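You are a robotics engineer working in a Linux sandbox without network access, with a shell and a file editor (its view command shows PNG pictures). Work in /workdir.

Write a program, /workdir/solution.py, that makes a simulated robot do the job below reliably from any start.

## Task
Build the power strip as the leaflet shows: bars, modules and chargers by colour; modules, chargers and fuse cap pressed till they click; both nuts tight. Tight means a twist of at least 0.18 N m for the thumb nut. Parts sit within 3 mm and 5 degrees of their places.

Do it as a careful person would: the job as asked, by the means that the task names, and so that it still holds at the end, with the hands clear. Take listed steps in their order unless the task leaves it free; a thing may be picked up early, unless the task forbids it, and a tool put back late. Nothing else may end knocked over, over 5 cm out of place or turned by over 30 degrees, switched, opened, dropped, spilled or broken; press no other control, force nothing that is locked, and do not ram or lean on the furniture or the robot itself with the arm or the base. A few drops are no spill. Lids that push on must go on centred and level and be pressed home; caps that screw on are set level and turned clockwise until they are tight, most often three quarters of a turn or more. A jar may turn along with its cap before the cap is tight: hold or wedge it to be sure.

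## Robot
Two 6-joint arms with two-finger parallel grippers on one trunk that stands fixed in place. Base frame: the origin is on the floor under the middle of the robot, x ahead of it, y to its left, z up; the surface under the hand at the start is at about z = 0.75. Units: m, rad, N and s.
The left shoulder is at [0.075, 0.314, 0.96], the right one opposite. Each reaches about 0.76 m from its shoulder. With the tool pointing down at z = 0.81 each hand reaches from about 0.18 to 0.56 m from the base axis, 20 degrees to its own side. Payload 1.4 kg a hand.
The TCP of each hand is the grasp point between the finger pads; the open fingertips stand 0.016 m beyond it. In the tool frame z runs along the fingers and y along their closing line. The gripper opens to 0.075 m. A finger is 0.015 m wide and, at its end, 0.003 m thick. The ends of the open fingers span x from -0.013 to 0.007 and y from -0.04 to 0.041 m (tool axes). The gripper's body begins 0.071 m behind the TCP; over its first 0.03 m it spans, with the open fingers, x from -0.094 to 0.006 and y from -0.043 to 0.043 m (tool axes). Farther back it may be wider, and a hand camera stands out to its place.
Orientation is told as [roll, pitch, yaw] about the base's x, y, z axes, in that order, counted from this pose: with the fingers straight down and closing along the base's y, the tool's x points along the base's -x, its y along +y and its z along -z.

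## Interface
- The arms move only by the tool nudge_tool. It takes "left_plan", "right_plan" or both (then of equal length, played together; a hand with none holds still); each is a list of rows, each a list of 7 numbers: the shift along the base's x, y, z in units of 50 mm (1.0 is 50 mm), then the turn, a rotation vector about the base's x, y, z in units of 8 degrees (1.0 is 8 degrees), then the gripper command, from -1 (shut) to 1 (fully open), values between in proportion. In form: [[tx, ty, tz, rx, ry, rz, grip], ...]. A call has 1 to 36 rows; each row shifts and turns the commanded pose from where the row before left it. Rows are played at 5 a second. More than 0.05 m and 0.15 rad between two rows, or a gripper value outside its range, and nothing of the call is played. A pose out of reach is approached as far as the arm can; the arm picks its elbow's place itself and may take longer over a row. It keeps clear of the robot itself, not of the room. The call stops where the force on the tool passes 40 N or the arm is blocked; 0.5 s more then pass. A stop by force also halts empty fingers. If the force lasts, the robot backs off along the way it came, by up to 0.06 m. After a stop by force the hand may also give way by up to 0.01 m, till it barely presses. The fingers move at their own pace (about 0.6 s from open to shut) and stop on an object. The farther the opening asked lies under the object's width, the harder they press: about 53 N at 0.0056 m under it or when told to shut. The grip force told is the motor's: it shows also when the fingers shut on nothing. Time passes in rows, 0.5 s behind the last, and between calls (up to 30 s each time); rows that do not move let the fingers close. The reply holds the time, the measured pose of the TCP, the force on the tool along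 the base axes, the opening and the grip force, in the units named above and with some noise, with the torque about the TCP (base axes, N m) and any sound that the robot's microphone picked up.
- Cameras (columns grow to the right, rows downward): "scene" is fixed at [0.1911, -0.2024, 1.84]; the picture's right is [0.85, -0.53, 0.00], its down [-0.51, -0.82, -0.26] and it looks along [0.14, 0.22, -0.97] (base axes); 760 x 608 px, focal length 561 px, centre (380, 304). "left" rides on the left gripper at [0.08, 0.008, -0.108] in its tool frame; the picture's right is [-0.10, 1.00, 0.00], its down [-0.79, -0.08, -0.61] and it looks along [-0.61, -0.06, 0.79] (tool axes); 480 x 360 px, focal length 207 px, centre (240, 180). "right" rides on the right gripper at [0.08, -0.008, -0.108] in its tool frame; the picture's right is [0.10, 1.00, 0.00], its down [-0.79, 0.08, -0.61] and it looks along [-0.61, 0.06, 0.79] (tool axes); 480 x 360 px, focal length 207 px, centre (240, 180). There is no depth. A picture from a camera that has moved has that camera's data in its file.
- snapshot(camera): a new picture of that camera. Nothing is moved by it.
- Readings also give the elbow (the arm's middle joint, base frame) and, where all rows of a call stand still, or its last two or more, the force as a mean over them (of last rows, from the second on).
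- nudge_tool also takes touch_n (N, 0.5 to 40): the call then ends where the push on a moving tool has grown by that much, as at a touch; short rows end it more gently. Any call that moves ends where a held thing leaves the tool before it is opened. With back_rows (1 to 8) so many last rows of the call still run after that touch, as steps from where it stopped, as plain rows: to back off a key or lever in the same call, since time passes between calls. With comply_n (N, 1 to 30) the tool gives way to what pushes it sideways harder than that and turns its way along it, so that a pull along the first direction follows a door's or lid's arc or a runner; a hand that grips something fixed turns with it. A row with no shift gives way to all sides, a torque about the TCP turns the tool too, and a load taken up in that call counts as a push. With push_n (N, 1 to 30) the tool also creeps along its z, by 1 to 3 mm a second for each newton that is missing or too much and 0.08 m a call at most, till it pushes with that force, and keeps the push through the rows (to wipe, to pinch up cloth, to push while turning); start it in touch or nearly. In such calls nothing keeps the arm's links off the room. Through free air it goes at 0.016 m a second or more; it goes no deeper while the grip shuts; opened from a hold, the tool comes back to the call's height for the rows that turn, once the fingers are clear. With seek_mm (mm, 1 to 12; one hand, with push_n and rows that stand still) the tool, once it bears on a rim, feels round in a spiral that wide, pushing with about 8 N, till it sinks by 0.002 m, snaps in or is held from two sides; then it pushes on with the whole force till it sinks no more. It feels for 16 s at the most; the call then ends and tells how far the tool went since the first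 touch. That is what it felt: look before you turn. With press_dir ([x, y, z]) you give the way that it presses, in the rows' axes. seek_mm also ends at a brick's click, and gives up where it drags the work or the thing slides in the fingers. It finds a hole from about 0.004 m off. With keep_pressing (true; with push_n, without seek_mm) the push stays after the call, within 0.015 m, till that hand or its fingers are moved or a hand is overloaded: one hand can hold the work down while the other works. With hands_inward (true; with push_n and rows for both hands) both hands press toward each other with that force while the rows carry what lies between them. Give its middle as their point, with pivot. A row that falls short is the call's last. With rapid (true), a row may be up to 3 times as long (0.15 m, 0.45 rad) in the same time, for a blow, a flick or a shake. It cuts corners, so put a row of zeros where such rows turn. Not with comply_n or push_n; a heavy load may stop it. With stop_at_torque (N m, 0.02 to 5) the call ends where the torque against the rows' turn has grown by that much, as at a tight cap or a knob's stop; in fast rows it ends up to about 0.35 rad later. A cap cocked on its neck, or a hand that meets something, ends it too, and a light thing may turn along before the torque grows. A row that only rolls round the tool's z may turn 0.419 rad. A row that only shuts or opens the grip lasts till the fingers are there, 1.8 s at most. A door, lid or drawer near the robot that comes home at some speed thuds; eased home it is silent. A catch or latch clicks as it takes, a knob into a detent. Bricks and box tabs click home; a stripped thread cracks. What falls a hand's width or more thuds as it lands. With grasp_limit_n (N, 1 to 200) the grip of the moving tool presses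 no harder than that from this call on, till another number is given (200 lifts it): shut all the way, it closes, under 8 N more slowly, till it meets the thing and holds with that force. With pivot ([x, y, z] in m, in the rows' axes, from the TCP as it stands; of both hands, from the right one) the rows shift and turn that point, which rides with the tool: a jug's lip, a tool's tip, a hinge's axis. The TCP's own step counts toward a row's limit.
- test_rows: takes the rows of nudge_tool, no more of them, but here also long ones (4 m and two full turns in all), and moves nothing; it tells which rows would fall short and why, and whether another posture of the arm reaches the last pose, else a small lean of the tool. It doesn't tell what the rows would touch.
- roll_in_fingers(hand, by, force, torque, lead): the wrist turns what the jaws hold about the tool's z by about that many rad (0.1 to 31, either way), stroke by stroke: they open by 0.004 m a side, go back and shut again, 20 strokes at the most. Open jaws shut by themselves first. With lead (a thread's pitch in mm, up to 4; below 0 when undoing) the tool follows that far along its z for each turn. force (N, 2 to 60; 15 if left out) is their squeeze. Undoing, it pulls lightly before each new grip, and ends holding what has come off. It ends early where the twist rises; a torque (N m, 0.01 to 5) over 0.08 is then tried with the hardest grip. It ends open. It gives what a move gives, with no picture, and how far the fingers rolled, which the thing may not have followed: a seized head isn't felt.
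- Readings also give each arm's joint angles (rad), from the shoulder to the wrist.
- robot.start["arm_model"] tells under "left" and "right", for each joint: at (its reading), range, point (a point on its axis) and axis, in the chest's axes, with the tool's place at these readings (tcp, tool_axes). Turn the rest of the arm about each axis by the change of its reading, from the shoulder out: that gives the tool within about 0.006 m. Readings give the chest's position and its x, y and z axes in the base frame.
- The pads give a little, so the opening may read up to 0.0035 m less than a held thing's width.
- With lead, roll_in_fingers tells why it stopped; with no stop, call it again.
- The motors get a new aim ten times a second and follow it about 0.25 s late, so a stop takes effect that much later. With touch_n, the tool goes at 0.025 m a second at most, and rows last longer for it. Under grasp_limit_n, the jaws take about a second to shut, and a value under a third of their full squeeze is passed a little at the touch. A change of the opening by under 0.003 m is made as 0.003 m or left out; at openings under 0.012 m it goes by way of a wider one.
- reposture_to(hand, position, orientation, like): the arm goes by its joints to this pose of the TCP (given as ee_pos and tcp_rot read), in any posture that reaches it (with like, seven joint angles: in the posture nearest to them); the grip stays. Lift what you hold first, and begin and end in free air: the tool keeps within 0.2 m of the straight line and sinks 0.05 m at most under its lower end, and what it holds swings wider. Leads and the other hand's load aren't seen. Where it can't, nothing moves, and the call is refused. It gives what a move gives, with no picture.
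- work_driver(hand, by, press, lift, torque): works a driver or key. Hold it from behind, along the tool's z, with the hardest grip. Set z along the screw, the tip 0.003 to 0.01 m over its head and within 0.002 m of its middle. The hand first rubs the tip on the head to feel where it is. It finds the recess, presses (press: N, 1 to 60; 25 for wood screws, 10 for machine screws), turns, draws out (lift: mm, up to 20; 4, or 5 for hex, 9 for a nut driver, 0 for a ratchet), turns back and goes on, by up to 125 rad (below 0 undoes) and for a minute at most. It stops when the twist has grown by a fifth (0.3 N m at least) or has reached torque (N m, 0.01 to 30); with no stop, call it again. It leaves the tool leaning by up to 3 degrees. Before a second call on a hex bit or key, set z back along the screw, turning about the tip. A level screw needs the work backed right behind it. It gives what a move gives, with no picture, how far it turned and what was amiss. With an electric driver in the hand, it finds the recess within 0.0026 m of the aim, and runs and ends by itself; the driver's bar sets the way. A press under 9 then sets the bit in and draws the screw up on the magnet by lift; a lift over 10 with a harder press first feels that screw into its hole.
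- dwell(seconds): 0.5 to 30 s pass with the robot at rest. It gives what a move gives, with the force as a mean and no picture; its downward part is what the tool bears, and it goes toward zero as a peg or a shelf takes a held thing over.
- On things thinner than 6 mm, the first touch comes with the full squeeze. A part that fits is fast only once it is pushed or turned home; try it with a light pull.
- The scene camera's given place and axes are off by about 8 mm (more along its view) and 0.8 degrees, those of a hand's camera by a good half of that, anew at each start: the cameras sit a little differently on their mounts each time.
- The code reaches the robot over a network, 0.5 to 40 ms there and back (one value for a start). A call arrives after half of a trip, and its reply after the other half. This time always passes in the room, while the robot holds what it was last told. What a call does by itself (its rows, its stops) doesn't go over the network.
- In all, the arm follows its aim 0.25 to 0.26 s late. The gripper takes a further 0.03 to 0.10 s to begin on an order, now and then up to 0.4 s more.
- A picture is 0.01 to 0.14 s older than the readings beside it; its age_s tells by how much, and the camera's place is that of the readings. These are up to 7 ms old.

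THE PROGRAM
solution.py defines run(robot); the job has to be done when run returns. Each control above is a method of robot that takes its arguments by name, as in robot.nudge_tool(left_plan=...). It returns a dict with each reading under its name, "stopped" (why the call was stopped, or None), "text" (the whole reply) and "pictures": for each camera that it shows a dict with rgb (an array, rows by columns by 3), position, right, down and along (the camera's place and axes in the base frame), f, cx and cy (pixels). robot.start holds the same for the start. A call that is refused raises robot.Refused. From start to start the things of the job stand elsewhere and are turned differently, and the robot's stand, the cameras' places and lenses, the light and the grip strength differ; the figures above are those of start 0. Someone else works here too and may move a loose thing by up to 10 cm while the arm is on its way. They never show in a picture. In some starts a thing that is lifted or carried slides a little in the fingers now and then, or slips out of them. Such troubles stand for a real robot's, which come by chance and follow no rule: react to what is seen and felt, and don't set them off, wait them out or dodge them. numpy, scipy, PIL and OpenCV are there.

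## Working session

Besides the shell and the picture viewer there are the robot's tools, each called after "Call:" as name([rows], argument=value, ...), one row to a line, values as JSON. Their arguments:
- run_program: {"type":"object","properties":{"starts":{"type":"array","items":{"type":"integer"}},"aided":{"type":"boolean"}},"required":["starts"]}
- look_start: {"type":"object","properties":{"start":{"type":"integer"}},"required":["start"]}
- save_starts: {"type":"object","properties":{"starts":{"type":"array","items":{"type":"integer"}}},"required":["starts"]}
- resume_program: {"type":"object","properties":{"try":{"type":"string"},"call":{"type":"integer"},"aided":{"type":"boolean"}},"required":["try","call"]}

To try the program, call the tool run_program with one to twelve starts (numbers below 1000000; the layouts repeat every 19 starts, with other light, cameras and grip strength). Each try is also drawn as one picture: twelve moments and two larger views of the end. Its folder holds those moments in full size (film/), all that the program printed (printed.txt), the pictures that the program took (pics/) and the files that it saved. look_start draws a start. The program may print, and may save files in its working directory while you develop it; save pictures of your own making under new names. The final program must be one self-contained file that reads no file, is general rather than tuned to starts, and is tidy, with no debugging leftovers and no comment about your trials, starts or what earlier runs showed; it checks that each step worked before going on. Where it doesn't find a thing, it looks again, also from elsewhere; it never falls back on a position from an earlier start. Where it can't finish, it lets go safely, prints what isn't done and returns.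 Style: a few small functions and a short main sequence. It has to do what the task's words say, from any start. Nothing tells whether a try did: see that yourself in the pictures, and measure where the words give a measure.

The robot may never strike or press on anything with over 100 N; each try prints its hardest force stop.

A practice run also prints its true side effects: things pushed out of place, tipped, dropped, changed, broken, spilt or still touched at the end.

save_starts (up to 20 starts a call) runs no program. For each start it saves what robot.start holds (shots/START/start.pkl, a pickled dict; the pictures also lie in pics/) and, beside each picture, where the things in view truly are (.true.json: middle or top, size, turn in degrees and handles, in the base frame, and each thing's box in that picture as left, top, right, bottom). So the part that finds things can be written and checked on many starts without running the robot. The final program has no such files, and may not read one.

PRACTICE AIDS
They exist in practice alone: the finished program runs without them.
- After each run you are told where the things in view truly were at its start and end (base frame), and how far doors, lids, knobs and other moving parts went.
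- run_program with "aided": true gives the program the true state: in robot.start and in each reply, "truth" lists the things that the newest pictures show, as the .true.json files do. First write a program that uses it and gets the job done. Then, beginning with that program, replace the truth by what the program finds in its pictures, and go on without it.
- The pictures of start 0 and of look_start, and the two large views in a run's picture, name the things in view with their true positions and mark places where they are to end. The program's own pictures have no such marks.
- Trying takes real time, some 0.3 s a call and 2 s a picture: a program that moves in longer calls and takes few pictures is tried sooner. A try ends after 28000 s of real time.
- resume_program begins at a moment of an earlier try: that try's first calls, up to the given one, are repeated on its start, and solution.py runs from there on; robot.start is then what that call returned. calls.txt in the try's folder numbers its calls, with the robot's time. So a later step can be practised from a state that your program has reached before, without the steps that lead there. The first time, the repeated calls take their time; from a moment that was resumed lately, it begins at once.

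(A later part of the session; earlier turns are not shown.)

```bash
cd /workdir; for s in 77 90 92; do grep KEEP runs/034_start$s/log.txt | tail -1; done; cat src/i_plan.py src/c_parts.py
```

```text
KEEP 1738 blue charger RSS 409 cpu 433
KEEP 1277 blue charger RSS 594 cpu 322
KEEP 1455 blue charger RSS 502 cpu 390
# ---------------------------------------------------------------- planning

def box_points(low, high, spacing):
    points = np.stack(np.meshgrid(*[np.linspace(a, b, int((b - a) / spacing) + 2) for a, b in zip(low, high)]), -1)
    return points[((points == low) | (points == high)).any(-1)] * MM


def finger_points():
    rows = [[z] + [np.interp(z, FINGER_LEVELS[:, 0], column) for column in FINGER_LEVELS.T[1:]] for z in np.arange(16, -66, -4.5)]
    return np.array([(x, side * y, z) for z, far, close, *faces in rows for y in faces for side in ENDS
                     for x in np.linspace(far, close, int((close - far) / 6) + 2)]) * MM


CHEST = prism(oblong(330, 930), 820, 885, "black")[0] * MM
FINGER_POINTS = finger_points()
BULK_POINTS = np.vstack([box_points((-94, -52, -101), (6, 52, -69), 13), box_points((-80, -36, -210), (-8, 36, -101), 25),
                         apply(shifted(80, 0, -108) @ turned(Y, -37.6), box_points((-22, -31, -30), (7, 31, 2), 13))])


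def fingers_at(opening):
    return FINGER_POINTS + np.sign(FINGER_POINTS) * Y * opening / 2


class Relief:
    """The heights of all known things over the table, in cells of a millimetre."""

    def __init__(self, world, without=()):
        heights = np.full((900, 1500), TABLE, np.float32)
        solids = [CHEST] + [apply(part.where(), solid) for part in world.parts if part not in without for solid in part.shape.solids]
        for solid in sorted(solids, key=lambda solid: solid[:, 2].max()):
            cv2.fillConvexPoly(heights, cv2.convexHull(self.cells(solid)[:, ::-1].copy()), solid[:, 2].max())
        self.heights = {0: heights}

    def cells(self, points):
        return np.clip((points[..., :2] - GRID[0, 0]) / MM + 0.5, 0, [899, 1499]).astype(np.int32)

    def room(self, poses, points, margin):
        """How high the points stay, at each pose, over whatever lies within the margin (mm) of them."""
        if margin not in self.heights:
            self.heights[margin] = cv2.dilate(self.heights[0], cv2.getStructuringElement(cv2.MORPH_ELLIPSE, (2 * margin + 1,) * 2))
        places = points @ poses[:, :3, :3].transpose(0, 2, 1) + poses[:, None, :3, 3]
        cells = self.cells(places)
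        return (places[..., 2] - self.heights[margin][cells[..., 0], cells[..., 1]]).min(1)


# How each kind is gripped: the closing line as a turn of the part's y, the width, the middle of the pads and a cost.
HOLDS = {
    "bar": [(np.eye(4), 3, (0, 0, z), cost) for z, cost in ((3, 0), (7, 1.5), (10, 4))]
    + [(turned(X, -90), 18, (0, y, 0), y - 7) for y in (7.5, 8.5, 9.5)],
    "deck": [(np.eye(4), 56, (0, 0, z), cost) for z, cost in ((2, 0), (5, 1))] + [(turned(Z, 90), 5, (0, 0, z), z - 8) for z in (14, 15, 16, 17)],
    "plate": [(np.eye(4), 58, (0, 0, z), cost) for z, cost in ((2, 0), (5, 1))] + [(turned(Z, 90), 8.7, (0, 0, 4), 3)],
    "module": [(turned(Z, yaw), 40, (0, 0, z), cost) for yaw in (0, 90) for z, cost in ((22, 0), (25, 1))],
    "block": [(turned(Z, yaw), width, (0, 0, z), cost) for yaw, width in ((0, 56), (90, 34)) for z, cost in ((13, 0), (16, 0.5))],
    "nut": [(turned(Z, 22.5 * k), (28.6, 26.4)[k % 2], (0, 0, z), cost + (3, 0)[k % 2]) for k in range(8) for z, cost in ((12, 0), (15, 0.5))],
    "fuse": [(turned(Z, yaw), 6.3, (0, 0, 29), 0) for yaw in range(0, 180, 20)] + [(np.eye(4), 6.3, (-x, 0, 31), x) for x in (6, 7, 8)],
    "cap": [(turned(Z, yaw), 20.3, (0, 0, z), cost) for yaw in range(0, 180, 15) for z, cost in ((16, 0), (21, 1))],
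    "charger": [(turned(Z, yaw), width, (x, 0, z), abs(z - 28) / 8 + abs(x) / 4) for yaw, width in ((0, 33), (90, 22))
                for z in (10, 19, 28, 37) for x in ((0,) if yaw else (-8, -4, 0, 4, 8))]
    + [(turned(X, 90), 44, (x, 0, 22), 4) for x in (-13, 13)]}
PAD = shifted(0, 0, 8)
# How much wider than a part the fingers may open, each with the room (mm) that they then need.
GAPES = ((14 * MM, 4), (9 * MM, 2), (5 * MM, 1))


class Grasps:
    """All ways to hold a part: the tool's pose in its frame, the width between the fingers, and a cost.

    A bar taken with the hand leaning sideways tips to lie flat between the pads, so it is then held otherwise than taken."""

    def __init__(self, part, alongs=None):
        alongs = alongs or {"bar": range(-80, 81, 40), "plate": (-50, 0, 50)}.get(part.kind, (0,))
        rolls = {"bar": range(-39, 40, 3), "deck": range(-9, 10, 3)}.get(part.kind, (0,))
        pitches = range(-42, 43, 7) if part.long else range(-175, 181, 5) if part.kind == "charger" or part.tipped() else range(-42, 61, 3)
        shorts = (0, 5) if part.kind in ("nut", "cap") else (0,)
        hands, rows = np.array([turned(Y, -pitch) @ DOWN @ inv(PAD) for pitch in pitches]), []
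        for (line, width, middle, cost), along, flip, roll, short in product(HOLDS[part.kind], alongs, (0, 180), rolls, shorts):
            pads = shifted(along) @ shifted(*middle) @ line @ turned(Z, flip) @ shifted(-short)
            cost += abs(along) * (1 + cost) / 25 + 1.5 * short + abs(roll) * (2 if width == 18 else 0.9 - 0.06 * middle[2] if width == 3 else 0.5)
            rows += zip(pads @ turned(X, roll) @ hands, pads @ turned(X, roll * (width != 3)) @ hands, repeat(width * MM), repeat(cost))
        self.taken, self.held, self.widths, self.costs = map(np.array, zip(*rows))


def raised(poses, height):
    poses = np.array(poses)
    poses[..., 2, 3] += height
    return poses


def reach_costs(arm, hands, lift=0.045):
    """The cost of working at each of these tool poses; infinite beyond the arm's reach."""
    q, above = arm.joints_for(hands), arm.joints_for(raised(hands, lift))
    room = np.minimum(joint_room(q), joint_room(above))
    lean = np.arccos(np.clip(-hands[..., 2, 2], -1, 1))
    cost = (lean / (30 * DEG)) ** 2 + 2 * np.maximum(1 - room / (20 * DEG), 0) ** 2 + 0.1 * q[..., 5] ** 2
    return np.where((room > 2 * DEG) & (lean < 62 * DEG) & (q[..., 0] * arm.side > -1.15) & (q[..., 1] > 0), cost, np.inf)


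def crowd_costs(relief, hands, widths):
    """The cost of the open hand's nearness to other things; infinite where it would touch them."""
    costs = np.where(relief.room(hands, BULK_POINTS, 7) > 4 * MM, 0, np.inf)
    for width in np.unique(widths):
        chosen = np.flatnonzero((widths == width) & (costs == 0))
        costs[chosen] = np.select([relief.room(hands[chosen], fingers_at(width + gape), margin) > 0.7 * MM for gape, margin in GAPES],
                                  [0, 0.5, 2], np.inf)
    return costs


def cheapest_way(world, part, grasps, goals, stops):
    """The cheapest chain of carries from where a part lies to a goal, by way of the stops.

    Gives its first carry: the arm, the grasp, and the number of the goal or stop at which it ends."""
    places, relief = np.array([part.where(), *goals, *stops]), Relief(world, [part])
    holds = [grasps.taken] + [grasps.held] * (len(places) - 1)
    lifts = [0.015] + [0.045] * len(goals) + [0.03] * len(stops)
    costs = np.array([[reach_costs(arm, place @ hold, lift) + (np.inf if arm.held else grasps.costs / 2) for arm in world.arms]
                      for place, hold, lift in zip(places, holds, lifts)], np.float32)
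    costs[0] += 5 * sum(size((places[0] @ grasps.taken - failed)[:, :3, :3]).max(1) < 0.25 for failed in part.failed)
    checked = set()
    while True:
        reached, carries = np.r_[0, np.full(len(places) - 1, np.inf)], {0: []}
        for _ in range(3):
            taken = reached[:, None, None] + costs
            total = (taken.min(0) + costs).reshape(len(places), -1) + 3
            for end in np.flatnonzero(total.min(1) < reached):
                arm, grasp = divmod(total[end].argmin(), len(grasps.held))
                start = taken[:, arm, grasp].argmin()
                reached[end], carries[end] = total[end].min(), carries[start] + [(arm, grasp, end)]
        goal = 1 + reached[1:1 + len(goals)].argmin()
        if goal not in carries:
            raise Trouble("no hand can bring it to its place")
        fresh = {0, *[end for _, _, end in carries[goal]]} - checked
        if not fresh:
            arm, grasp, end = carries[goal][0]
            note("way", part.name, reached[goal], [(int(a), int(g), int(e)) for a, g, e in carries[goal]], len(goals), len(checked))  #D
            return world.arms[arm], (grasps.taken[grasp], grasps.held[grasp], grasps.widths[grasp]), end - 1
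        for index in fresh:
            open_ = np.flatnonzero(np.isfinite(costs[index]).any(0))
            costs[index][:, open_] += crowd_costs(relief, places[index] @ holds[index][open_], grasps.widths[open_])
        checked |= fresh


def route(world, arm, T):
    """Readings along the lowest way to a tool pose that passes clear over everything."""
    relief, goal = Relief(world, [arm.held]), arm.joints_for(T)
    load = [apply(arm.held.local, arm.held.shape.points[::5])] if arm.held else []
    points = np.vstack([fingers_at(max(arm.width, arm.opening))[::3], BULK_POINTS, *load])
    count = int(np.abs((goal - arm.q) * [2, 2, 2, 1.3, 1.3, 1]).max() / (0.08 if arm.held else 0.12)) + 1
    level = np.array([arm.where(q) for q in np.linspace(arm.q, goal, count + 1)])
    needed = np.maximum((0.035 if arm.held and arm.held.long else 0.018) - relief.room(level, points, 18), 0)
    lifts = np.minimum(np.maximum.accumulate(needed), np.maximum.accumulate(needed[::-1])[::-1])
    joints = arm.joints_for(raised(level, lifts))
    joints[:, 3:] = np.clip(joints, JOINT_LOW + 0.02, JOINT_HIGH - 0.02)[:, 3:]
    note("route", arm.name, count, lifts.max(), relief.room(np.array([arm.where(q) for q in joints]), points, 4).min())  #D
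    return [*joints[int(lifts[0] < MM):count + int(lifts[-1] > MM)], goal]


COLOURS = {
    "slate": (0.43, 0.44, 0.45), "black": (0.24, 0.24, 0.25), "hole": (0.05, 0.05, 0.05), "grey": (0.60, 0.61, 0.63),
    "silver": (0.95, 0.96, 0.97), "white": (1.05, 1.05, 1.05), "brown": (0.50, 0.33, 0.23), "green": (0.28, 0.60, 0.35),
    "blue": (0.26, 0.43, 0.79), "red": (0.86, 0.29, 0.26), "tan": (0.66, 0.46, 0.29), "brass": (0.64, 0.53, 0.26),
    "orange": (1.06, 0.62, 0.30), "yellow": (0.91, 0.73, 0.22), "chrome": (0.7, 0.7, 0.7), "paper": (0.8, 0.8, 0.76),
    "gleam": (0.58, 0.50, 0.27), "shade": (0.18, 0.18, 0.15)}
BARS = {"brown": -19, "green": 0, "blue": 19}
BAYS = {"black": -125, "grey": -75, "white": -25, "red": 25, "blue": 75, "green": 125}
CHARGERS = ("white", "red", "blue")
ENDS = (-1, 1)
STUD, STUD_TOP = 172, 69


def chassis_solids():
    solids = [prism(oblong(390, 74), 2, 8, "slate")]
    for end in ENDS:
        solids += [prism(oblong(43.5, 57.5), 8, 28, "black", (end * 168.2, 0)),
                   prism(disc(5.1, 12), 28, STUD_TOP, "chrome", (end * STUD, 0))]
    for colour, y in BARS.items():
        solids.append(decal(oblong(200, 6.2), 8, colour, (0, y)))
        solids += [prism(oblong(12, 3), 8, 19, colour, (end * 135.3, y + side * 3.8)) for end in ENDS for side in ENDS]
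    return solids


def bar_solids(colour):
    return [prism(oblong(289, 3), -9, 9, "brass", radius=1), prism(oblong(220, 3.2), -5.4, 5.4, colour)]


def deck_solids():
    solids = [prism(oblong(380, 56, 4), 0, 5, "tan")]
    for end in ENDS:
        solids += [decal(disc(6.2, 12), 5, "hole", (end * STUD, 0)), prism(oblong(299, 2), 5, 9, "tan", (0, end * 23.5)),
                   prism(oblong(2, 45), 5, 9, "tan", (end * 148.5, 0))]
    solids += [prism(oblong(5, 45), 5, 9, "tan", (x, 0)) for x in range(-100, 101, 50)]
    return solids + [decal(oblong(42.5, 42.5), 5, colour, (x, 0)) for colour, x in BAYS.items()]


def module_solids(colour):
    labels = [decal(oblong(15, 4.4), 28, "grey", (0, 16.1 * end)) for end in ENDS]
    tops = {"black": [prism(disc(13.6), 28, 32, "black"), decal(disc(7.4, 12), 32, "hole"), *labels],
            "grey": [prism(oblong(15.6, 23.7), 28, 30.5, "red")],
            "green": [decal(oblong(4.6, 12.4), 28, "hole", (8 * end, 0)) for end in ENDS]}
    slots = [decal(oblong(7, 2.4), 28, "hole", (0, 6.35 * end)) for end in ENDS]
    body = [prism(oblong(44, 44), 0, 8, colour, radius=0.5), prism(oblong(40, 40, 3), 8, 28, colour, radius=0.5)]
    return body + tops.get(colour, slots)


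def plate_solids():
    solids = [prism(oblong(8.7, 41.3), 0, 4, "silver", (x, 0)) for x in range(-100, 101, 50)]
    for end in ENDS:
        outline = [p for p in oblong(380, 58, 4) if p[0] * end > 0] + [(end * 145.65, side * 29) for side in ENDS]
        solids += [prism(outline, 0, 4, "silver"), decal(disc(6.2, 12), 4, "slate", (end * STUD, 0)),
                   prism(oblong(291.3, 8.35), 0, 4, "silver", (0, end * 24.825))]
    return solids


def nut_solids():
    return [prism(disc(28.8, 8), 3.3, 17, "black"), decal(disc(6.2, 12), 17, "hole"), prism(disc(8, 12), 0, 3.3, "brass")]


def charger_solids(colour):
    blades = [prism(oblong(6.3, 1.5), -16, 0, "chrome", (0, 6.35 * end)) for end in ENDS]
    return [prism(oblong(22, 33, 4), 0, 44, colour, radius=1.5), decal(oblong(5, 12.5), 44, "hole"), *blades]


def holder_solids(length, width, height, holes):
    tabs = [prism(oblong(12, 14), 0, 2, "grey", (end * (length / 2 + 6), 0)) for end in ENDS]
    return [prism(oblong(length, width, 4), 0, height, "grey"), *tabs] + [decal(disc(17), height, "black", (x, 0)) for x in holes]


def finger_solids(side):
    rings = [[(x, side * y, z) for x in xy[:2] for y in xy[2:]] for z, *xy in FINGER_LEVELS]
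    return [(np.array(a + b), "black", 0) for a, b in zip(rings, rings[1:])]


# Levels of a finger: z, then x of its far and near edge, then y of its inner and outer face.
FINGER_LEVELS = np.array([(-69, -72, 5, 4, 25.3), (-51.3, -65, 6.9, 3.3, 23.8), (-12.1, -29, 6.5, 0.9, 7.6), (15, -4.2, 6.3, 0.2, 2.7)])
SHAPES = {name: Shape(solids) for name, solids in {
    "chassis": chassis_solids(), "deck": deck_solids(), "face plate": plate_solids(),
    **{colour + " bar": bar_solids(colour) for colour in BARS},
    **{colour + " module": module_solids(colour) for colour in BAYS},
    **{colour + " charger": charger_solids(colour) for colour in CHARGERS},
    "end block": [prism(oblong(34, 56, 4), 0, 20, "orange", radius=0.7), decal(disc(6.2, 12), 20, "hole")],
    "thumb nut": nut_solids(),
    "fuse": [prism(disc(6, 12), 6, 26, "paper"), prism(disc(6.3, 12), 0, 6, "chrome"), prism(disc(6.3, 12), 26, 32, "chrome")],
    "fuse cap": [prism(disc(20.3, 24), 0, 24, "yellow", radius=0.5)],
    "leaflet": [prism(oblong(200 - x, 428), 1.73 * x, 1.73 * x + 26, "paper", (100 + x / 2, 0)) for x in range(0, 170, 15)],
    "leaflet foot": [prism(oblong(3, 428), 0, 3, "grey", (x, 0)) for x in (-4, 4)],
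    "fuse holder": holder_solids(30, 26, 12, []), "charger holder": holder_solids(174, 40, 20, [-58, 0, 58])}.items()}
# Over the dark chassis, a bar shows only by its gleaming edge.
SHADED_BAR = Shape([prism(oblong(289, 3), -9, 9, "shade")] + [prism(oblong(289, 3), 9 * end, 9.1 * end, "gleam") for end in ENDS], 4, 12)
FINGERS = {side: Shape(finger_solids(side)) for side in ENDS}
PALM = Shape([prism(oblong(100, 90), -125, -66, "black", (-44, 0))])
FINGER_OUTLINE = np.array([(-44.8, 2.1, -29.1), (-16.7, 0.2, 1.2), (-4.2, 0.2, 15.05), (6.05, 0.33, 15), (6.3, 2.73, 14.95),
                           (6.5, 7.63, -12.2), (6.9, 23.75, -51.4), (4.1, 25.3, -66.5)]) * MM
```

```bash
cd /workdir && cat st; grep -n "PLACED fuse \|PLACED" runs/034_start87/log.txt | cut -c1-120; grep -n -B22 "PLACED fuse " runs/034_start87/log.txt | cut -c1-170
```

```text
#!/bin/bash
# st RUN 'start regex' nlines [exclude] [width]
sed -n "/$2/,\$p" /workdir/runs/$1*/log.txt | grep -v -E "${4:-^see|shot|miss|route|KEEP}" | head -${3:-40} | sed -E "s/'size': \[[^]]*\], //; s/, 'foot_top_z': \[[^]]*\]//; s/'centre': //; s/ +/ /g; s/\[ /[/g; s/'grasp_limit_n'/G/; s/; the commanded pose is now the measured one//" | cut -c1-${5:-200}
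641:PLACED brown bar True [ 1.   0.   1.  -0.7  0.2  0.1]
772:PLACED green bar True [ 0.2 -0.3  0.7  1.1 -0.1  0.1]
943:PLACED blue bar True [ 0.9  0.1  0.2  1.8 -0.3 -0.1]
1064:PLACED deck True [-0.3 -0.4  0.6  0.4 -0.1 -0. ]
1206:PLACED black module True [ 0.6 -1.3  0.5 -0.8 -1.1 -1. ]
1326:PLACED grey module True [-0.  -0.2 -0.1 -0.1 -0.1  0. ]
1442:PLACED white module True [ 0.3 -0.   0.2  0.2 -0.2 -0.7]
1585:PLACED red module True [-1.2  0.1  1.2  0.6  0.1 -0.4]
1724:PLACED blue module True [ 0.1  0.   0.  -0.1 -0.   0.4]
1873:PLACED green module True [ 0.1 -0.6  0.3 -0.3  0.2  1.3]
2092:PLACED end block True [ 0.3 -0.8 -0.4 -0.3 -0.7 -0.7]
2272:PLACED end block True [ 0.2 -0.8 -0.2 -0.2  0.5  0.1]
2671:PLACED face plate True [-0.2 -0.6  0.7  0.2  0.2 -0. ]
2852:PLACED thumb nut True [-0.3 -0.3  2.6  0.1  0.1  0.6]
3129:PLACED thumb nut True [-0.5 -0.3  2.4  0.9  0.  -0.3]
3530:PLACED fuse False [ -3.7  -2.5 -15.    4.9   0.1   0. ]
3508-see left black module 108 0.36 False [0. 0. 0. 0. 0. 0.]
3509-see left grey module 136 0.33 False [0. 0. 0. 0. 0. 0.]
3510-see left end block 27 0.39 False [0. 0. 0. 0. 0. 0.]
3511-see left thumb nut 93 0.1 False [0. 0. 0. 0. 0. 0.]
3512-#1163 shot 493 right
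3513-see right chassis 500 0.81 False [ 0.2  0.2  0.2  0.  -0.  -0. ]
3514-see right fuse 10 0.25 False [0. 0. 0. 0. 0. 0.]
3515-PRESSED False 30 [ -4.1  -3.7 -14.5   4.9   0.1  -0.1]
3516-#1164 1593.7 l 2 {'grasp_limit_n': 200} at [484.4  96.5 830.5] lag [0. 0. 0.] F [-0.4 -0.1 35.1] w 7.7 stops so far: 1, the hardest at 47 N stopped in row 1 (left ha
3517-#1165 1595.2 l 5  at [463.6 103.5 861.9] lag [ 5.3 -3.9 14.5] F [ 1.7 -0.9 -0.9] w 11.5 stops so far: 1, the hardest at 47 N
3518-#1166 shot 494 left
3519-see left chassis 413 0.86 False [-0.7 -1.4 -1.4  0.1 -0.1  0.1]
3520-see left deck 259 0.82 False [ 0.2 -0.1 -0.3 -0.  -0.   0. ]
3521-see left face plate 500 0.8 False [-0.3  0.2 -0.5 -0.1  0.1  0.1]
3522-see left black module 131 0.55 False [ 0.3 -0.2 -0.3 -0.1 -0.  -0. ]
3523-see left grey module 131 0.65 False [-0.   0.  -0.   0.1 -0.  -0. ]
3524-see left fuse 18 0.42 False [0. 0. 0. 0. 0. 0.]
3525-see left end block 24 0.96 False [-0.1 -0.   0.1 -0.  -0.  -0. ]
3526-see left thumb nut 95 0.84 False [-0.   0.1  0.1  0.   0.   0. ]
3527-#1167 shot 495 right
3528-see right chassis 500 0.8 False [-0.1  0.2 -0.3  0.1  0.1 -0. ]
3529-see right fuse 15 0.36 False [0. 0. 0. 0. 0. 0.]
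3530:PLACED fuse False [ -3.7  -2.5 -15.    4.9   0.1   0. ]
```

```bash
cd /workdir && for s in 87 93; do ./st 034_start$s 'over fuse RSS' 26 '^see|shot|miss|route|KEEP|TRUE' 210; echo; done; for s in 77 85 90 92; do grep -B30 "PLACED fuse [TF]" runs/034_start$s/log.txt | grep -E "PRESSED|PLACED|see.* fuse"; done
```

```text
#1119 1549.8 l 3 at [474.3 97.7 864. ] lag [2.5 1.1 2.1] F [-0.6 0.3 -1.2] w 4.8
 off 32.7 [-3.6 -9.6 23.1 -1.9 1.2 -0.1] [0. 0.] False [-0.6 0.3 -1.2]
#1122 1552.4 l 3 at [480.2 94.3 863.4] lag [-0.8 2.5 -5.4] F [0.1 -1. -0.4] w 4.8
 off 22.7 [1. -2.6 22.5 -0.1 0.4 -0.2] [0. -0.] False [0.1 -1. -0.4]
#1125 1554.8 l 3 at [481. 93.3 856.8] lag [-0.9 2.9 -4.2] F [0.2 0.1 0.3] w 4.8
 off 28.5 [2.5 -2.2 21.7 -0.3 0.3 -0.4] [0. 0.] False [0.2 0.1 0.3]
#1128 1557.4 l 3 at [482.9 95.4 854.4] lag [-0.4 2.8 -0.4] F [0.5 0.4 -0.2] w 4.8
 off 21.8 [0.6 0. 19.3 0. 0.1 -0.2] [0. 0.] False [0.5 0.4 -0.2]
#1131 1560.0 l 3 at [482.3 95.8 850.6] lag [0.3 2.6 0.5] F [0.1 -0.8 -0.2] w 4.8
 off 19.1 [0.2 -0.6 15.5 -0.1 0.1 0.2] [0. 0.] False [0.1 -0.8 -0.2]
#1134 1562.7 l 3 at [483.6 95.6 848. ] lag [-1.7 2.8 -5.4] F [-0.9 0.7 -0.2] w 4.8
 off 15.7 [0.4 0.3 13.4 -0. -0.2 -0.2] [0. 0.] False [-0.9 0.7 -0.2]
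#1137 1565.4 l 3 at [485.9 94.6 848.2] lag [-3.3 2.3 -7.6] F [1.2 -0.3 3.3] w 4.8
 off 25.5 [0.5 1.6 25.5 0.9 -0.4 0.1] [0. -0.] False [1.2 -0.3 3.3]
#1140 1568.9 l 7 at [484.7 95.8 849.8] lag [-1.1 1.2 -8.6] F [2.9 -2. 2.5] w 4.8
 off 26.1 [-0.9 0.1 27.8 0.2 -0.1 0. ] [-0. 0.] True [2.9 -2. 2.5]
#1143 1572.0 l 7 at [479.9 96.4 850.2] lag [1.2 2.1 -12.4] F [-0.3 0.6 2.3] w 4.8
 off 15.6 [-0.6 -3.5 15.8 -0.8 0.1 0. ] [0. -0.] True [-0.3 0.6 2.3]
#1146 1575.5 l 7 at [483.4 95.3 848.5] lag [-1.3 2.8 -12.6] F [0.2 -0.8 4.8] w 4.8
 off 15.7 [0.6 0.1 14. -0.4 -0. 0.1] [0.2 0.2] True [0.2 -0.8 4.8]
#1149 1578.0 l 3 at [486.8 94.6 845.6] lag [-3. 1.9 -11.2] F [3.2 -0.8 3.6] w 4.8
 off 26.4 [0.3 2.3 23.5 0.5 -0.4 -0.1] [0.2 0.2] False [3.2 -0.8 3.6]
#1152 1580.7 l 3 at [488. 94.1 845.7] lag [-4.4 2. -12.8] F [2.8 -1.7 2.9] w 4.8
 off 25.3 [0.6 3. 25. 1. -0.3 0.2] [0.2 0.3] False [2.8 -1.7 2.9]
#1155 1583.0 l 4 at [482.7 94.5 843.4] lag [0. 0. 0.] F [1.1 -0.3 5.8] w 4.8 left hand out of reach, approached as far as the arm can: row 3 (row 3: joint 4 at its end (1 is at the shoulder); short by 0.007 m a
 off [0.1 -2.2 8.4 6.1 -3.2 -0.2]

#1115 1557.2 l 3 at [379.7 49.3 858.3] lag [-1.1 -0.5 2.1] F [3.4 -2.8 0.1] w 4.8
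 off 35.6 [-1.8 -0.1 19.1 -0.1 0.5 -0. ] [0. 0.] False [3.4 -2.8 0.1]
#1118 1559.5 l 3 at [382.5 46.4 854.2] lag [-1. -0.1 0.1] F [-1.7 0.8 -0.4] w 4.8
 off [-0.7 0.4 -1. 0.3 -0. -0.2]
#1119 1561.2 l 6 at [382.1 47.7 842.8] lag [-2.9 5.4 -22.3] F [0.2 -0.9 8.7] w 4.8
#1120 1563.0 l 6 at [381.7 48. 831.5] lag [-6.9 9.7 -43.2] F [-0.1 -0.9 17.1] w 4.8
#1121 1564.7 l 6 at [380.4 49.4 828.2] lag [-11.9 14.5 -70.7] F [0.7 -1.6 28.3] w 4.8
#1122 1566.0 l 4 at [380.1 49.1 828. ] lag [-12.8 15.3 -73.5] F [0.8 -1.5 29.8] w 4.8
#1123 1567.9 l 7 at [380.6 47.4 834.4] lag [-1.3 2.9 -11.5] F [0.5 -0.5 3.2] w 4.8
#1124 1569.0 l 3 at [380.6 47.5 835.3] lag [-0.2 -0.2 0.6] F [1.6 0.1 1.7] w 4.8
PRESSED False 30 [-2.2 -0.9 -20.6 0.5 0.4 -0.5]
#1127 1571.5 l 2 {G: 200} at [380.3 48.7 831.8] lag [0.4 -1.3 3.5] F [0. -0.4 0.2] w 19.7
#1128 1573.0 l 5 at [379.2 49.1 878.1] lag [0.6 -2.2 5.3] F [-1.6 1.6 -0.8] w 19.7
PLACED fuse False [-2.2 -0.9 -20.7 0.5 0.4 -0.5]
TROUBLE fuse it does not sit in its place
TROUBLE fuse no hand can bring it to its place
TROUBLE fuse no hand can bring it to its place
TROUBLE fuse no hand can bring it to its place
TROUBLE fuse no hand can bring it to its place
TROUBLE fuse no hand can bring it to its place
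#1131 1579.8 r 19 at [262.5 -478.1 948.9] lag [-2.9 1.9 1.1] F [0.5 0.2 0.4] w 41.1
#1132 1585.4 l 25 at [262.2 477.5 952.9] lag [-1.9 1.7 0.9] F [1.5 0.6 0.4] w 19.7

see left fuse 18 0.73 False [0. 0. 0. 0. 0. 0.]
PRESSED False 30 [-0.3 -1.  -0.   0.2  0.5  0.1]
see left fuse 32 0.93 False [-0.3 -1.4 -0.4 -2.   0.5  0.8]
see right fuse 36 0.8 False [-0.5 -1.8  2.   1.2  0.5  1.1]
PLACED fuse True [-0.3 -1.2 -3.3  1.   1.3 -0.2]
see left fuse 17 0.73 False [0. 0. 0. 0. 0. 0.]
PRESSED False 30 [-0.2 -0.1 -0.7 -0.6  0.3  0. ]
see left fuse 30 0.88 False [-0.  -0.6 -0.2 -0.8  0.5  0.4]
see right fuse 38 0.72 False [-0.2 -1.4  1.3  0.5  0.3  0.5]
PLACED fuse True [-0.3 -0.1 -2.6 -0.2  0.9  0. ]
see left fuse 14 0.76 False [0. 0. 0. 0. 0. 0.]
PRESSED False 30 [-0.8 -1.2 -0.  -2.8  2.4 -0.1]
see left fuse 31 0.64 False [-0.3 -3.3 -1.  -3.1  0.2  0.2]
see right fuse 35 0.25 False [0. 0. 0. 0. 0. 0.]
PLACED fuse True [-3.  -3.5 -1.5 -0.5  0.2 -0.1]
see left fuse 20 0.0 False [0. 0. 0. 0. 0. 0.]
PRESSED False 30 [-0.5 -0.1 -5.2  0.5 -0.   0.1]
see left fuse 27 0.81 False [-0.2 -1.6 -0.4 -1.2 -0.1 -0.1]
see right fuse 32 0.76 False [-0.7 -2.   2.3  1.   0.3  0.6]
PLACED fuse True [-0.5 -0.5 -8.6  0.5 -0.2  0.1]
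```

```bash
cd /workdir && grep -n -A40 "install fuse$" runs/034_start93/log.txt | head -0; sed -n '/install fuse$/,$p' runs/034_start93/log.txt | grep -E "shot|see.* fuse|off|way|in hand" | cut -c1-150 | head -40; cat sh.py; cat src/d_view.py src/b_shape.py
```

```text
way fuse 3.0005 [(0, 329, 11)] 24 2
#1101 shot 462 left
see left fuse cap 30 0.98 False [ 0.6  0.2 -0.1 -0.  -0.   0. ]
see left fuse holder 120 0.81 False [-0.1 -0.   0.   0.   0.  -0. ]
see left fuse 39 0.74 False [-0.   0.1 -0.   0.  -0.  -0. ]
#1103 shot 463 left
see left fuse cap 28 0.97 False [ 0.1  0.  -0.2 -0.  -0.6  0.8]
see left fuse holder 122 0.81 False [ 0.1 -0.1  0.1  0.   0.1  0. ]
see left fuse 39 0.93 False [-0.1  0.1 -0.1  0.1  0.1  0. ]
#1105 shot 464 left
see left fuse cap 28 0.98 False [-0.2  0.  -0.3 -0.  -1.2  1.6]
see left fuse holder 108 0.72 False [-0. -0.  0.  0. -0.  0.]
see left fuse 39 0.9 False [-0.  0. -0.  0. -0. -0.]
#1108 shot 465 left
see left fuse 38 0.68 False [-0.   0.1  0.1  0.1 -0.2 -0.2]
see left fuse cap 28 0.95 False [ 0.5  0.  -0.2  0.   0.1 -0.1]
see left fuse holder 123 0.76 False [ 0.1  0.  -0.   0.   0.1 -0. ]
in hand [-1.  -0.  -0.5  0.3 -0.1  0. ] 0.0048
#1111 shot 466 right
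#1112 shot 467 left
see left fuse 41 0.87 False [0. 0. 0. 0. 0. 0.]
#1113 shot 468 left
see left fuse 41 0.82 False [0. 0. 0. 0. 0. 0.]
#1114 shot 469 right
see right fuse 34 0.91 True [ 1.7 -3.5  1.9  1.   1.2  1. ]
  off 35.6 [-1.8 -0.1 19.1 -0.1  0.5 -0. ] [0. 0.] False [ 3.4 -2.8  0.1]
#1116 shot 470 left
see left fuse 40 0.92 True [ 0.2 -9.3 12.9 -4.4  0.3  0.2]
#1117 shot 471 right
see right fuse 39 0.39 False [0. 0. 0. 0. 0. 0.]
  off [-0.7  0.4 -1.   0.3 -0.  -0.2]
#1125 shot 472 left
#1126 shot 473 right
#1129 shot 474 left
#1130 shot 475 right
#!/usr/bin/env python3
# sh.py run idx... [-s scale] [-c x0,y0,x1,y1] [-f (fit first)] [-n (no overlay)]
from lib import *
import sys,argparse,glob
ap=argparse.ArgumentParser(); ap.add_argument('run'); ap.add_argument('idx',nargs='+',type=int); ap.add_argument('-s',type=float,default=2); ap.add_argument('-c',default='0,0,480,360'); ap.add_argument('-f',action='store_true'); ap.add_argument('-n',action='store_true'); ap.add_argument('-k',type=int,default=2)
a=ap.parse_args(); S=sol(); S.note=lambda *x:print(*[(y/S.doubt(1,1)) if isinstance(y,np.ndarray) and y.shape==(6,) else y for y in x])
run=glob.glob('runs/'+a.run+'*')[0][5:]
sh=shots(run); x0,y0,x1,y1=map(int,a.c.split(',')); ims=[]
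for i in a.idx:
    d=sh[i]; w,arm,v=world_of(S,d,run)
    if a.f:
        class R: world=w; view=staticmethod(lambda arm:v); chassis=w.parts[0]
        S.look(R,arm)
    im=cv2.warpAffine(d['pic']['rgb'],np.float32([[a.s,0,-x0*a.s],[0,a.s,-y0*a.s]]),(int((x1-x0)*a.s),int((y1-y0)*a.s)),flags=cv2.INTER_CUBIC)
    C=arm.where()@arm.mount
    for p in [] if a.n else w.parts:
        L=S.inv(C)@p.where(); e=S.visible_edges(v,p.shape,L,w.scene(C,p))
        if not len(e.points): continue
        o,wt,_=e.offsets(L,1.5)
        for u,ok in zip((v.pixels(S.apply(L,e.points))-[x0,y0])*a.s,(wt>0)&(abs(o)<.9)): cv2.circle(im,tuple(np.round(u*8).astype(int)),5,(0,255,255) if ok else (255,0,255),-1,cv2.LINE_AA,3)
    cv2.putText(im,'%d #%d'%(i%len(sh),d['call']),(4,14),0,.5,(255,255,0))
    ims.append(im)
save('a.png',montage(ims,min(a.k,len(ims))))
# ---------------------------------------------------------------- pictures

OPPONENT = np.array([[0.33, 0.33, 0.33], [0.7, -0.7, 0], [0.4, 0.4, -0.8]], np.float32)


class View:
    """One picture, in brightness and two colour channels, scaled so that the table is white."""

    def __init__(self, picture, arm=None, postures=None):
        self.arm, self.postures, self.free = arm, postures, None
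        self.focal, self.centre = picture["f"], np.array([picture["cx"], picture["cy"]]) - 0.5
        rgb = np.asarray(picture["rgb"], np.float32)
        self.extent = np.array(rgb.shape[1::-1])
        few = rgb[::4, ::4].reshape(-1, 3)
        grey = few[np.ptp(few, axis=1) <= 0.3 * few.max(1) + 5]
        low, high = np.percentile(grey.sum(1), [70, 92])
        white = grey[(grey.sum(1) >= low) & (grey.sum(1) <= high)].mean(0)
        self.image = rgb / np.maximum(white, 40) @ OPPONENT.T

    def pixels(self, points):
        return self.centre + self.focal * points[..., :2] / np.maximum(points[..., 2:], 1e-3)

    def rays(self, pixels):
        return np.c_[(pixels - self.centre) / self.focal, np.ones(len(pixels))]

    def inside(self, pixels, margin=3):
        return ((pixels >= margin) & (pixels <= self.extent - 1 - margin)).all(-1)

    @lru_cache(8)
    def slopes(self, blur):
        smooth = cv2.GaussianBlur(self.image, (0, 0), blur)
        return [cv2.Scharr(smooth, -1, k, 1 - k, scale=np.hypot(blur, 1.1) * 2.5 / 32) for k in (1, 0)]

    def change(self, pixels, across, blur):
        """Change of colour over an edge at these pixels (samples x places x 2), along each sample's normal."""
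        pixels = np.ascontiguousarray(pixels, np.float32)
        return sum(cv2.remap(slope, pixels, None, cv2.INTER_LINEAR) * across[:, k, None, None].astype(np.float32)
                   for k, slope in enumerate(self.slopes(blur)))


def first_hit(view, scene, pixels):
    """Depth and colour that the scene, a list of (shape, pose in the camera's frame), shows at the pixels."""
    depth, colour = np.full(len(pixels), 9.0), np.ones((len(pixels), 3))
    for shape, T in scene:
        corners = apply(T, shape.corners)
        box = view.pixels(corners)
        near = np.flatnonzero(((pixels >= box.min(0)) & (pixels <= box.max(0))).all(1))
        if len(near) and corners[:, 2].max() > 0:
            hit, solid = shape.cast(T, view.rays(pixels[near]))
            closer = hit < depth[near]
            depth[near[closer]], colour[near[closer]] = hit[closer], shape.colours[solid[closer]]
    return depth, colour


def visible_edges(view, shape, T, others=(), most=500):
    """The edge points of a shape at T that nothing hides from the view."""
    points, faces = apply(T, shape.points), shape.faces @ T[:3, :3].T
    facing = np.einsum("nfk,nk->nf", faces, points) < 0
    rim, outward = facing[:, 0] != facing[:, 1], unit(faces.sum(1))
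    sharp = (faces[:, 0] * faces[:, 1]).sum(1) < 0.8
    keep = np.flatnonzero((rim | (sharp & facing.all(1))) & (points[:, 2] > 0.02) & view.inside(view.pixels(points)))
    keep = keep[np.argsort(np.random.default_rng(0).random(len(keep)) * points[keep, 2] ** 2)[:3 * most]]
    points, outward, radius = points[keep], outward[keep], shape.radius[keep] * sharp[keep, None]
    side = unit(np.cross(points, shape.tangents[keep] @ T[:3, :3].T))
    side *= np.where((side * outward).sum(1) < 0, -1, 1)[:, None]
    across = unit(side[:, :2])
    probes = view.pixels(points) + np.array([-1.3, -0.25, 0.25, 1.3])[:, None, None] * across
    depth, colour = first_hit(view, [(shape, T), *others], probes.reshape(-1, 2))
    depth, colour = depth.reshape(4, -1) - points[:, 2], colour.reshape(4, -1, 3)
    slack = np.where(sharp[keep], 1.5, 6) * points[:, 2] / view.focal
    contrast = (colour[2] + colour[3] - colour[0] - colour[1]) / 2 @ OPPONENT.T
    bend = np.abs(depth[0] - depth[1] - depth[2] + depth[3]) + np.abs(depth[1] - depth[2] - (depth[0] - depth[3]) / 5.2)
    own = (colour[1] == shape.colours[shape.owner[keep]]).all(1)
    good = own & (depth[1:3].min(0) > -slack) & (depth.min(0) > -6 * slack) & ((size(contrast) > 0.05) | (bend > 0.4 * slack))
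    contrast[(colour[1:3] == COLOURS["chrome"]).all(2).any(0)] = 0
    contrast[(colour[1:3] == COLOURS["brass"]).all(2).any(0), 0] = 0
    points += radius * (np.where(rim[keep, None], side, outward) - 1.41 * outward)
    good = np.flatnonzero(good)[:most]
    return Edges(view, apply(inv(T), points[good]), across[good], contrast[good], keep[good])


class Edges:
    """Edge points of one thing, their normals in a view, and the change of colour expected over each."""

    def __init__(self, view, points, across, contrast, index=None):
        self.view, self.points, self.across, self.plain, self.index = view, points, across, size(contrast) < 0.16, index
        self.gain = np.ones(contrast.shape, np.float32)
        self.gain[:, 0] = np.where(size(contrast[:, 1:]) > 0.14, np.minimum(2 * np.abs(contrast[:, 0]), 0.5), 1)
        self.contrast = np.float32(contrast * self.gain)
        self.weight = np.where(self.plain, 0.4, 1.0)

    def strength(self, pixels, blur):
        """How like its expected edge each point's surroundings are at these pixels; 1 is a clear edge."""
        change = self.view.change(pixels, self.across, blur) * self.gain[:, None]
        along = np.einsum("nkc,nc->nk", change, unit(self.contrast))
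        astray = np.sqrt(np.maximum(np.einsum("nkc,nkc->nk", change, change) - along ** 2, 0))
        coloured = (along - 0.6 * astray) / (0.03 + 0.25 * size(self.contrast)[:, None])
        return np.where(self.plain[:, None], np.abs(change[..., 0]) / 0.09, np.maximum(coloured, 0))

    def scores(self, poses, blur):
        """Share of the edges that the picture bears out, for each of many poses."""
        points = np.einsum("kij,nj->nki", poses[:, :3, :3], self.points, optimize=True) + poses[:, :3, 3]
        return self.weight @ np.tanh(0.6 * self.strength(self.view.pixels(points), blur)) / max(self.weight.sum(), 1e-9)

    def offsets(self, T, reach):
        """Pixels from each point to the nearest fitting edge, its weight, and how a step of T changes them."""
        points = apply(T, self.points)
        steps = np.arange(-reach - 0.5, reach + 0.6, 0.5)
        s = self.strength(self.view.pixels(points)[:, None] + steps[:, None] * self.across[:, None], 0.7)
        peak = (s[:, 1:-1] >= s[:, :-2]) & (s[:, 1:-1] > s[:, 2:]) & (s[:, 1:-1] > 0.45)
        merit = peak * np.tanh(0.6 * s[:, 1:-1]) * np.exp(-0.8 * (steps[1:-1] / reach) ** 2)
        row, best = np.arange(len(s)), merit.argmax(1) + 1
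        before, top, after = s[row, best - 1], s[row, best], s[row, best + 1]
        offset = steps[best] + 0.25 * np.clip((after - before) / np.maximum(2 * top - before - after, 1e-6), -1, 1)
        pull = np.c_[self.across, -(self.across * points[:, :2]).sum(1) / points[:, 2]] * self.view.focal / points[:, 2:]
        slope = np.c_[pull, np.cross(points - T[:3, 3], pull)]
        return offset, self.weight * (merit.max(1) > 0) * np.minimum(top, 1), slope


def best_guess(view, shape, T, spread, others):
    """The best-fitting of many poses drawn around T with this covariance, narrowed down round by round."""
    random, root = np.random.default_rng(1), np.linalg.cholesky(spread + 1e-14 * np.eye(6))
    mean, shrunk, best = np.zeros(6), np.eye(6), T
    for _ in range(7):
        edges = visible_edges(view, shape, best, others, 160)
        if len(edges.points) < 10:
            break
        draws = mean + np.vstack([np.zeros(6), random.normal(size=(700, 6))]) @ shrunk.T
        poses = many_moved(T, draws @ root.T)
        scatter = np.median([size(view.pixels(poses[:, :3, :3] @ p + poses[:, :3, 3]).std(0)) for p in edges.points[:9]])
        scores = edges.scores(poses, float(np.clip(np.round(scatter / 3), 1, 4))) - 0.002 * size(draws) ** 2
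        order = np.argsort(-scores)[:30]
        mean, best = draws[order[0]], poses[order[0]]
        if scatter < 2.5:
            break
        shrunk = np.linalg.cholesky(np.cov(draws[order].T) + 0.05 * shrunk @ shrunk.T)
    return best


def colour_votes(view, shape, T, others):
    """For pixels that should show a shape: the brightness expected there, and whether the colour is like its own."""
    inner = shape.body.min(0) + np.ptp(shape.body, axis=0) * np.random.default_rng(3).uniform(0.15, 0.85, (200, 3))
    pixels = view.pixels(apply(T, inner))
    pixels = pixels[view.inside(pixels)].round()
    depth, solid = shape.cast(T, view.rays(pixels))
    shown = (depth < first_hit(view, others, pixels)[0]) & shape.matt[solid]
    seen, wanted = view.image[tuple(pixels[shown].astype(int).T[::-1])], shape.colours[solid[shown]] @ OPPONENT.T
    tint, hue = seen[:, 1:] / (seen[:, :1] + 0.05), wanted[:, 1:] / (wanted[:, :1] + 0.05)
    nearest = hue * np.clip((tint * hue).sum(1) / (size(hue) ** 2 + 1e-6), 0.35, 1.8)[:, None]
    light = seen[:, 0] / wanted[:, 0]
    return np.c_[wanted[:, 0], (size(tint - nearest) < 0.13 + 0.12 * size(nearest)) & (light > 0.25) & (light < 2.2)]


def colour_fit(votes):
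    """From 0.3 to 1: how well the worst of a shape's main colours is borne out."""
    groups = [votes[votes[:, 0] == light, 1] for light in np.unique(votes[:, 0])]
    return min([1.0] + [0.3 + 1.2 * group.mean() for group in groups if len(group) > max(15, len(votes) / 4)])


def weigh(lines, weight, slope, offset):
    """Least-squares sums for edge points, where each straight line may show a quarter of a pixel off as a whole."""
    rows, members = np.c_[slope, offset], (np.unique(lines)[:, None] == lines) * weight
    sums = members @ rows
    total = rows.T @ (rows * weight[:, None]) - sums.T @ (sums / (members.sum(1, keepdims=True) + 16))
    return total[:6, :6], total[:6, 6]


def fit_shape(view, shape, expected, spread, others):
    """Fits a shape to a view. Gives its pose, the share of edges found, and the evidence as (information, pull)."""
    T, prior = best_guess(view, shape, expected, spread, others), np.linalg.inv(spread + 1e-14 * np.eye(6))
    for reaches in ((3, 2.5), (2, 1.5, 1.5)):
        edges = visible_edges(view, shape, T, others)
        if len(edges.points) < 10:
            return T, 0.0, None
        for reach in reaches:
            offset, weight, slope = edges.offsets(T, reach)
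            share = edges.weight @ ((weight > 0) & (np.abs(offset) < 0.9)) / edges.weight.sum()
            information, pull = weigh(shape.lines[edges.index], 4 * weight / (1 + (3 * offset / reach) ** 2), slope, offset)
            pull += information @ gap(T, expected)
            T = moved(expected, np.linalg.solve(information + prior, pull))
    return T, share, (information, pull)


# ---------------------------------------------------------------- shapes

class Shape:
    """Convex solids, each (corners in mm, colour, edge radius), with sample points on their edges."""

    def __init__(self, solids, spacing=2.0, least=1):
        self.solids = [corners * MM for corners, _, _ in solids]
        self.corners, self.body = np.vstack(self.solids), max(self.solids, key=lambda solid: np.ptp(solid, axis=0).prod())
        self.colours = np.array([COLOURS[colour] for _, colour, _ in solids])
        self.matt = np.array([colour not in ("chrome", "brass", "hole") for _, colour, _ in solids])
        planes, rows, self.first, offset = [], [], [], 0
        for index, (corners, colour, radius) in enumerate(solids):
            hull = ConvexHull(corners * MM)
            printed = np.ptp(corners, axis=0).min() < 0.15
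            self.first.append(sum(map(len, planes)))
            planes.append(np.unique(hull.equations.round(7), axis=0))
            for a, b in {(a, b) for a, near in enumerate(hull.neighbors) for b in near if a < b}:
                na, nb = hull.equations[a, :3], hull.equations[b, :3]
                i, j = np.intersect1d(hull.simplices[a], hull.simplices[b])
                if na @ nb > 0.9999 or colour == "shade" or (printed and i < len(corners) / 2):
                    continue
                count = int(max(least, round(size(corners[i] - corners[j]) / spacing)))
                rows += [[offset + i, offset + j, (k + 0.5) / count, index, radius * MM, *na, *nb] for k in range(count)]
            offset += len(corners)
        self.planes = np.vstack(planes).astype(np.float32)
        rows = np.array(rows)
        self.ends, self.part = rows[:, :2].astype(int), rows[:, 2:3]
        start, end = self.corners[self.ends.T]
        self.points, self.tangents = start + (end - start) * self.part, unit(end - start)
        self.owner, self.radius = rows[:, 3].astype(int), rows[:, 4:5]
        self.faces, self.lines = rows[:, 5:].reshape(-1, 2, 3), self.ends @ [len(self.corners), 1]
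        self.low, self.high = self.corners.min(0), self.corners.max(0)

    def cast(self, T, rays):
        """Depth and solid first met by each camera ray, with the shape at T in the camera's frame."""
        normals = self.planes[:, :3] @ T[:3, :3].T.astype(np.float32)
        height = (normals @ T[:3, 3] - self.planes[:, 3]).astype(np.float32)
        slope = normals @ rays.T.astype(np.float32) + np.float32(1e-12)
        depth = height[:, None] / slope
        enter = np.maximum.reduceat(np.where(slope < 0, depth, 0), self.first)
        leave = np.minimum.reduceat(np.where(slope > 0, depth, 9), self.first)
        enter[(enter >= leave) | (enter <= 0)] = 9
        return enter.min(0), enter.argmin(0)


def prism(outline, z0, z1, colour, at=(0, 0), radius=0.0):
    outline = np.array(outline, float) + at
    return np.vstack([np.c_[outline, np.full(len(outline), z)] for z in (z0, z1)]), colour, radius


def oblong(length, width, corner=0.0):
    signs = np.array([[1, 1], [-1, 1], [-1, -1], [1, -1]])
    angles = np.linspace(0, 90, 4) * DEG if corner else [0]
    return [s * [length / 2 - corner, width / 2 - corner] + corner * np.array([np.cos(a + k * np.pi / 2), np.sin(a + k * np.pi / 2)])
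            for k, s in enumerate(signs) for a in angles]


def disc(diameter, sides=16):
    angles = np.arange(sides) * 2 * np.pi / sides
    return np.c_[np.cos(angles), np.sin(angles)] * diameter / 2


def decal(outline, z, colour, at=(0, 0)):
    return prism(outline, z, z + 0.1, colour, at)
```

```bash
cd /workdir && export OMP_NUM_THREADS=1 && python3 sh.py 034_start93 465 468 469 470 471 474 -s 2 -c 120,110,360,330 -k 3 -n
```

```text
(no output)
```

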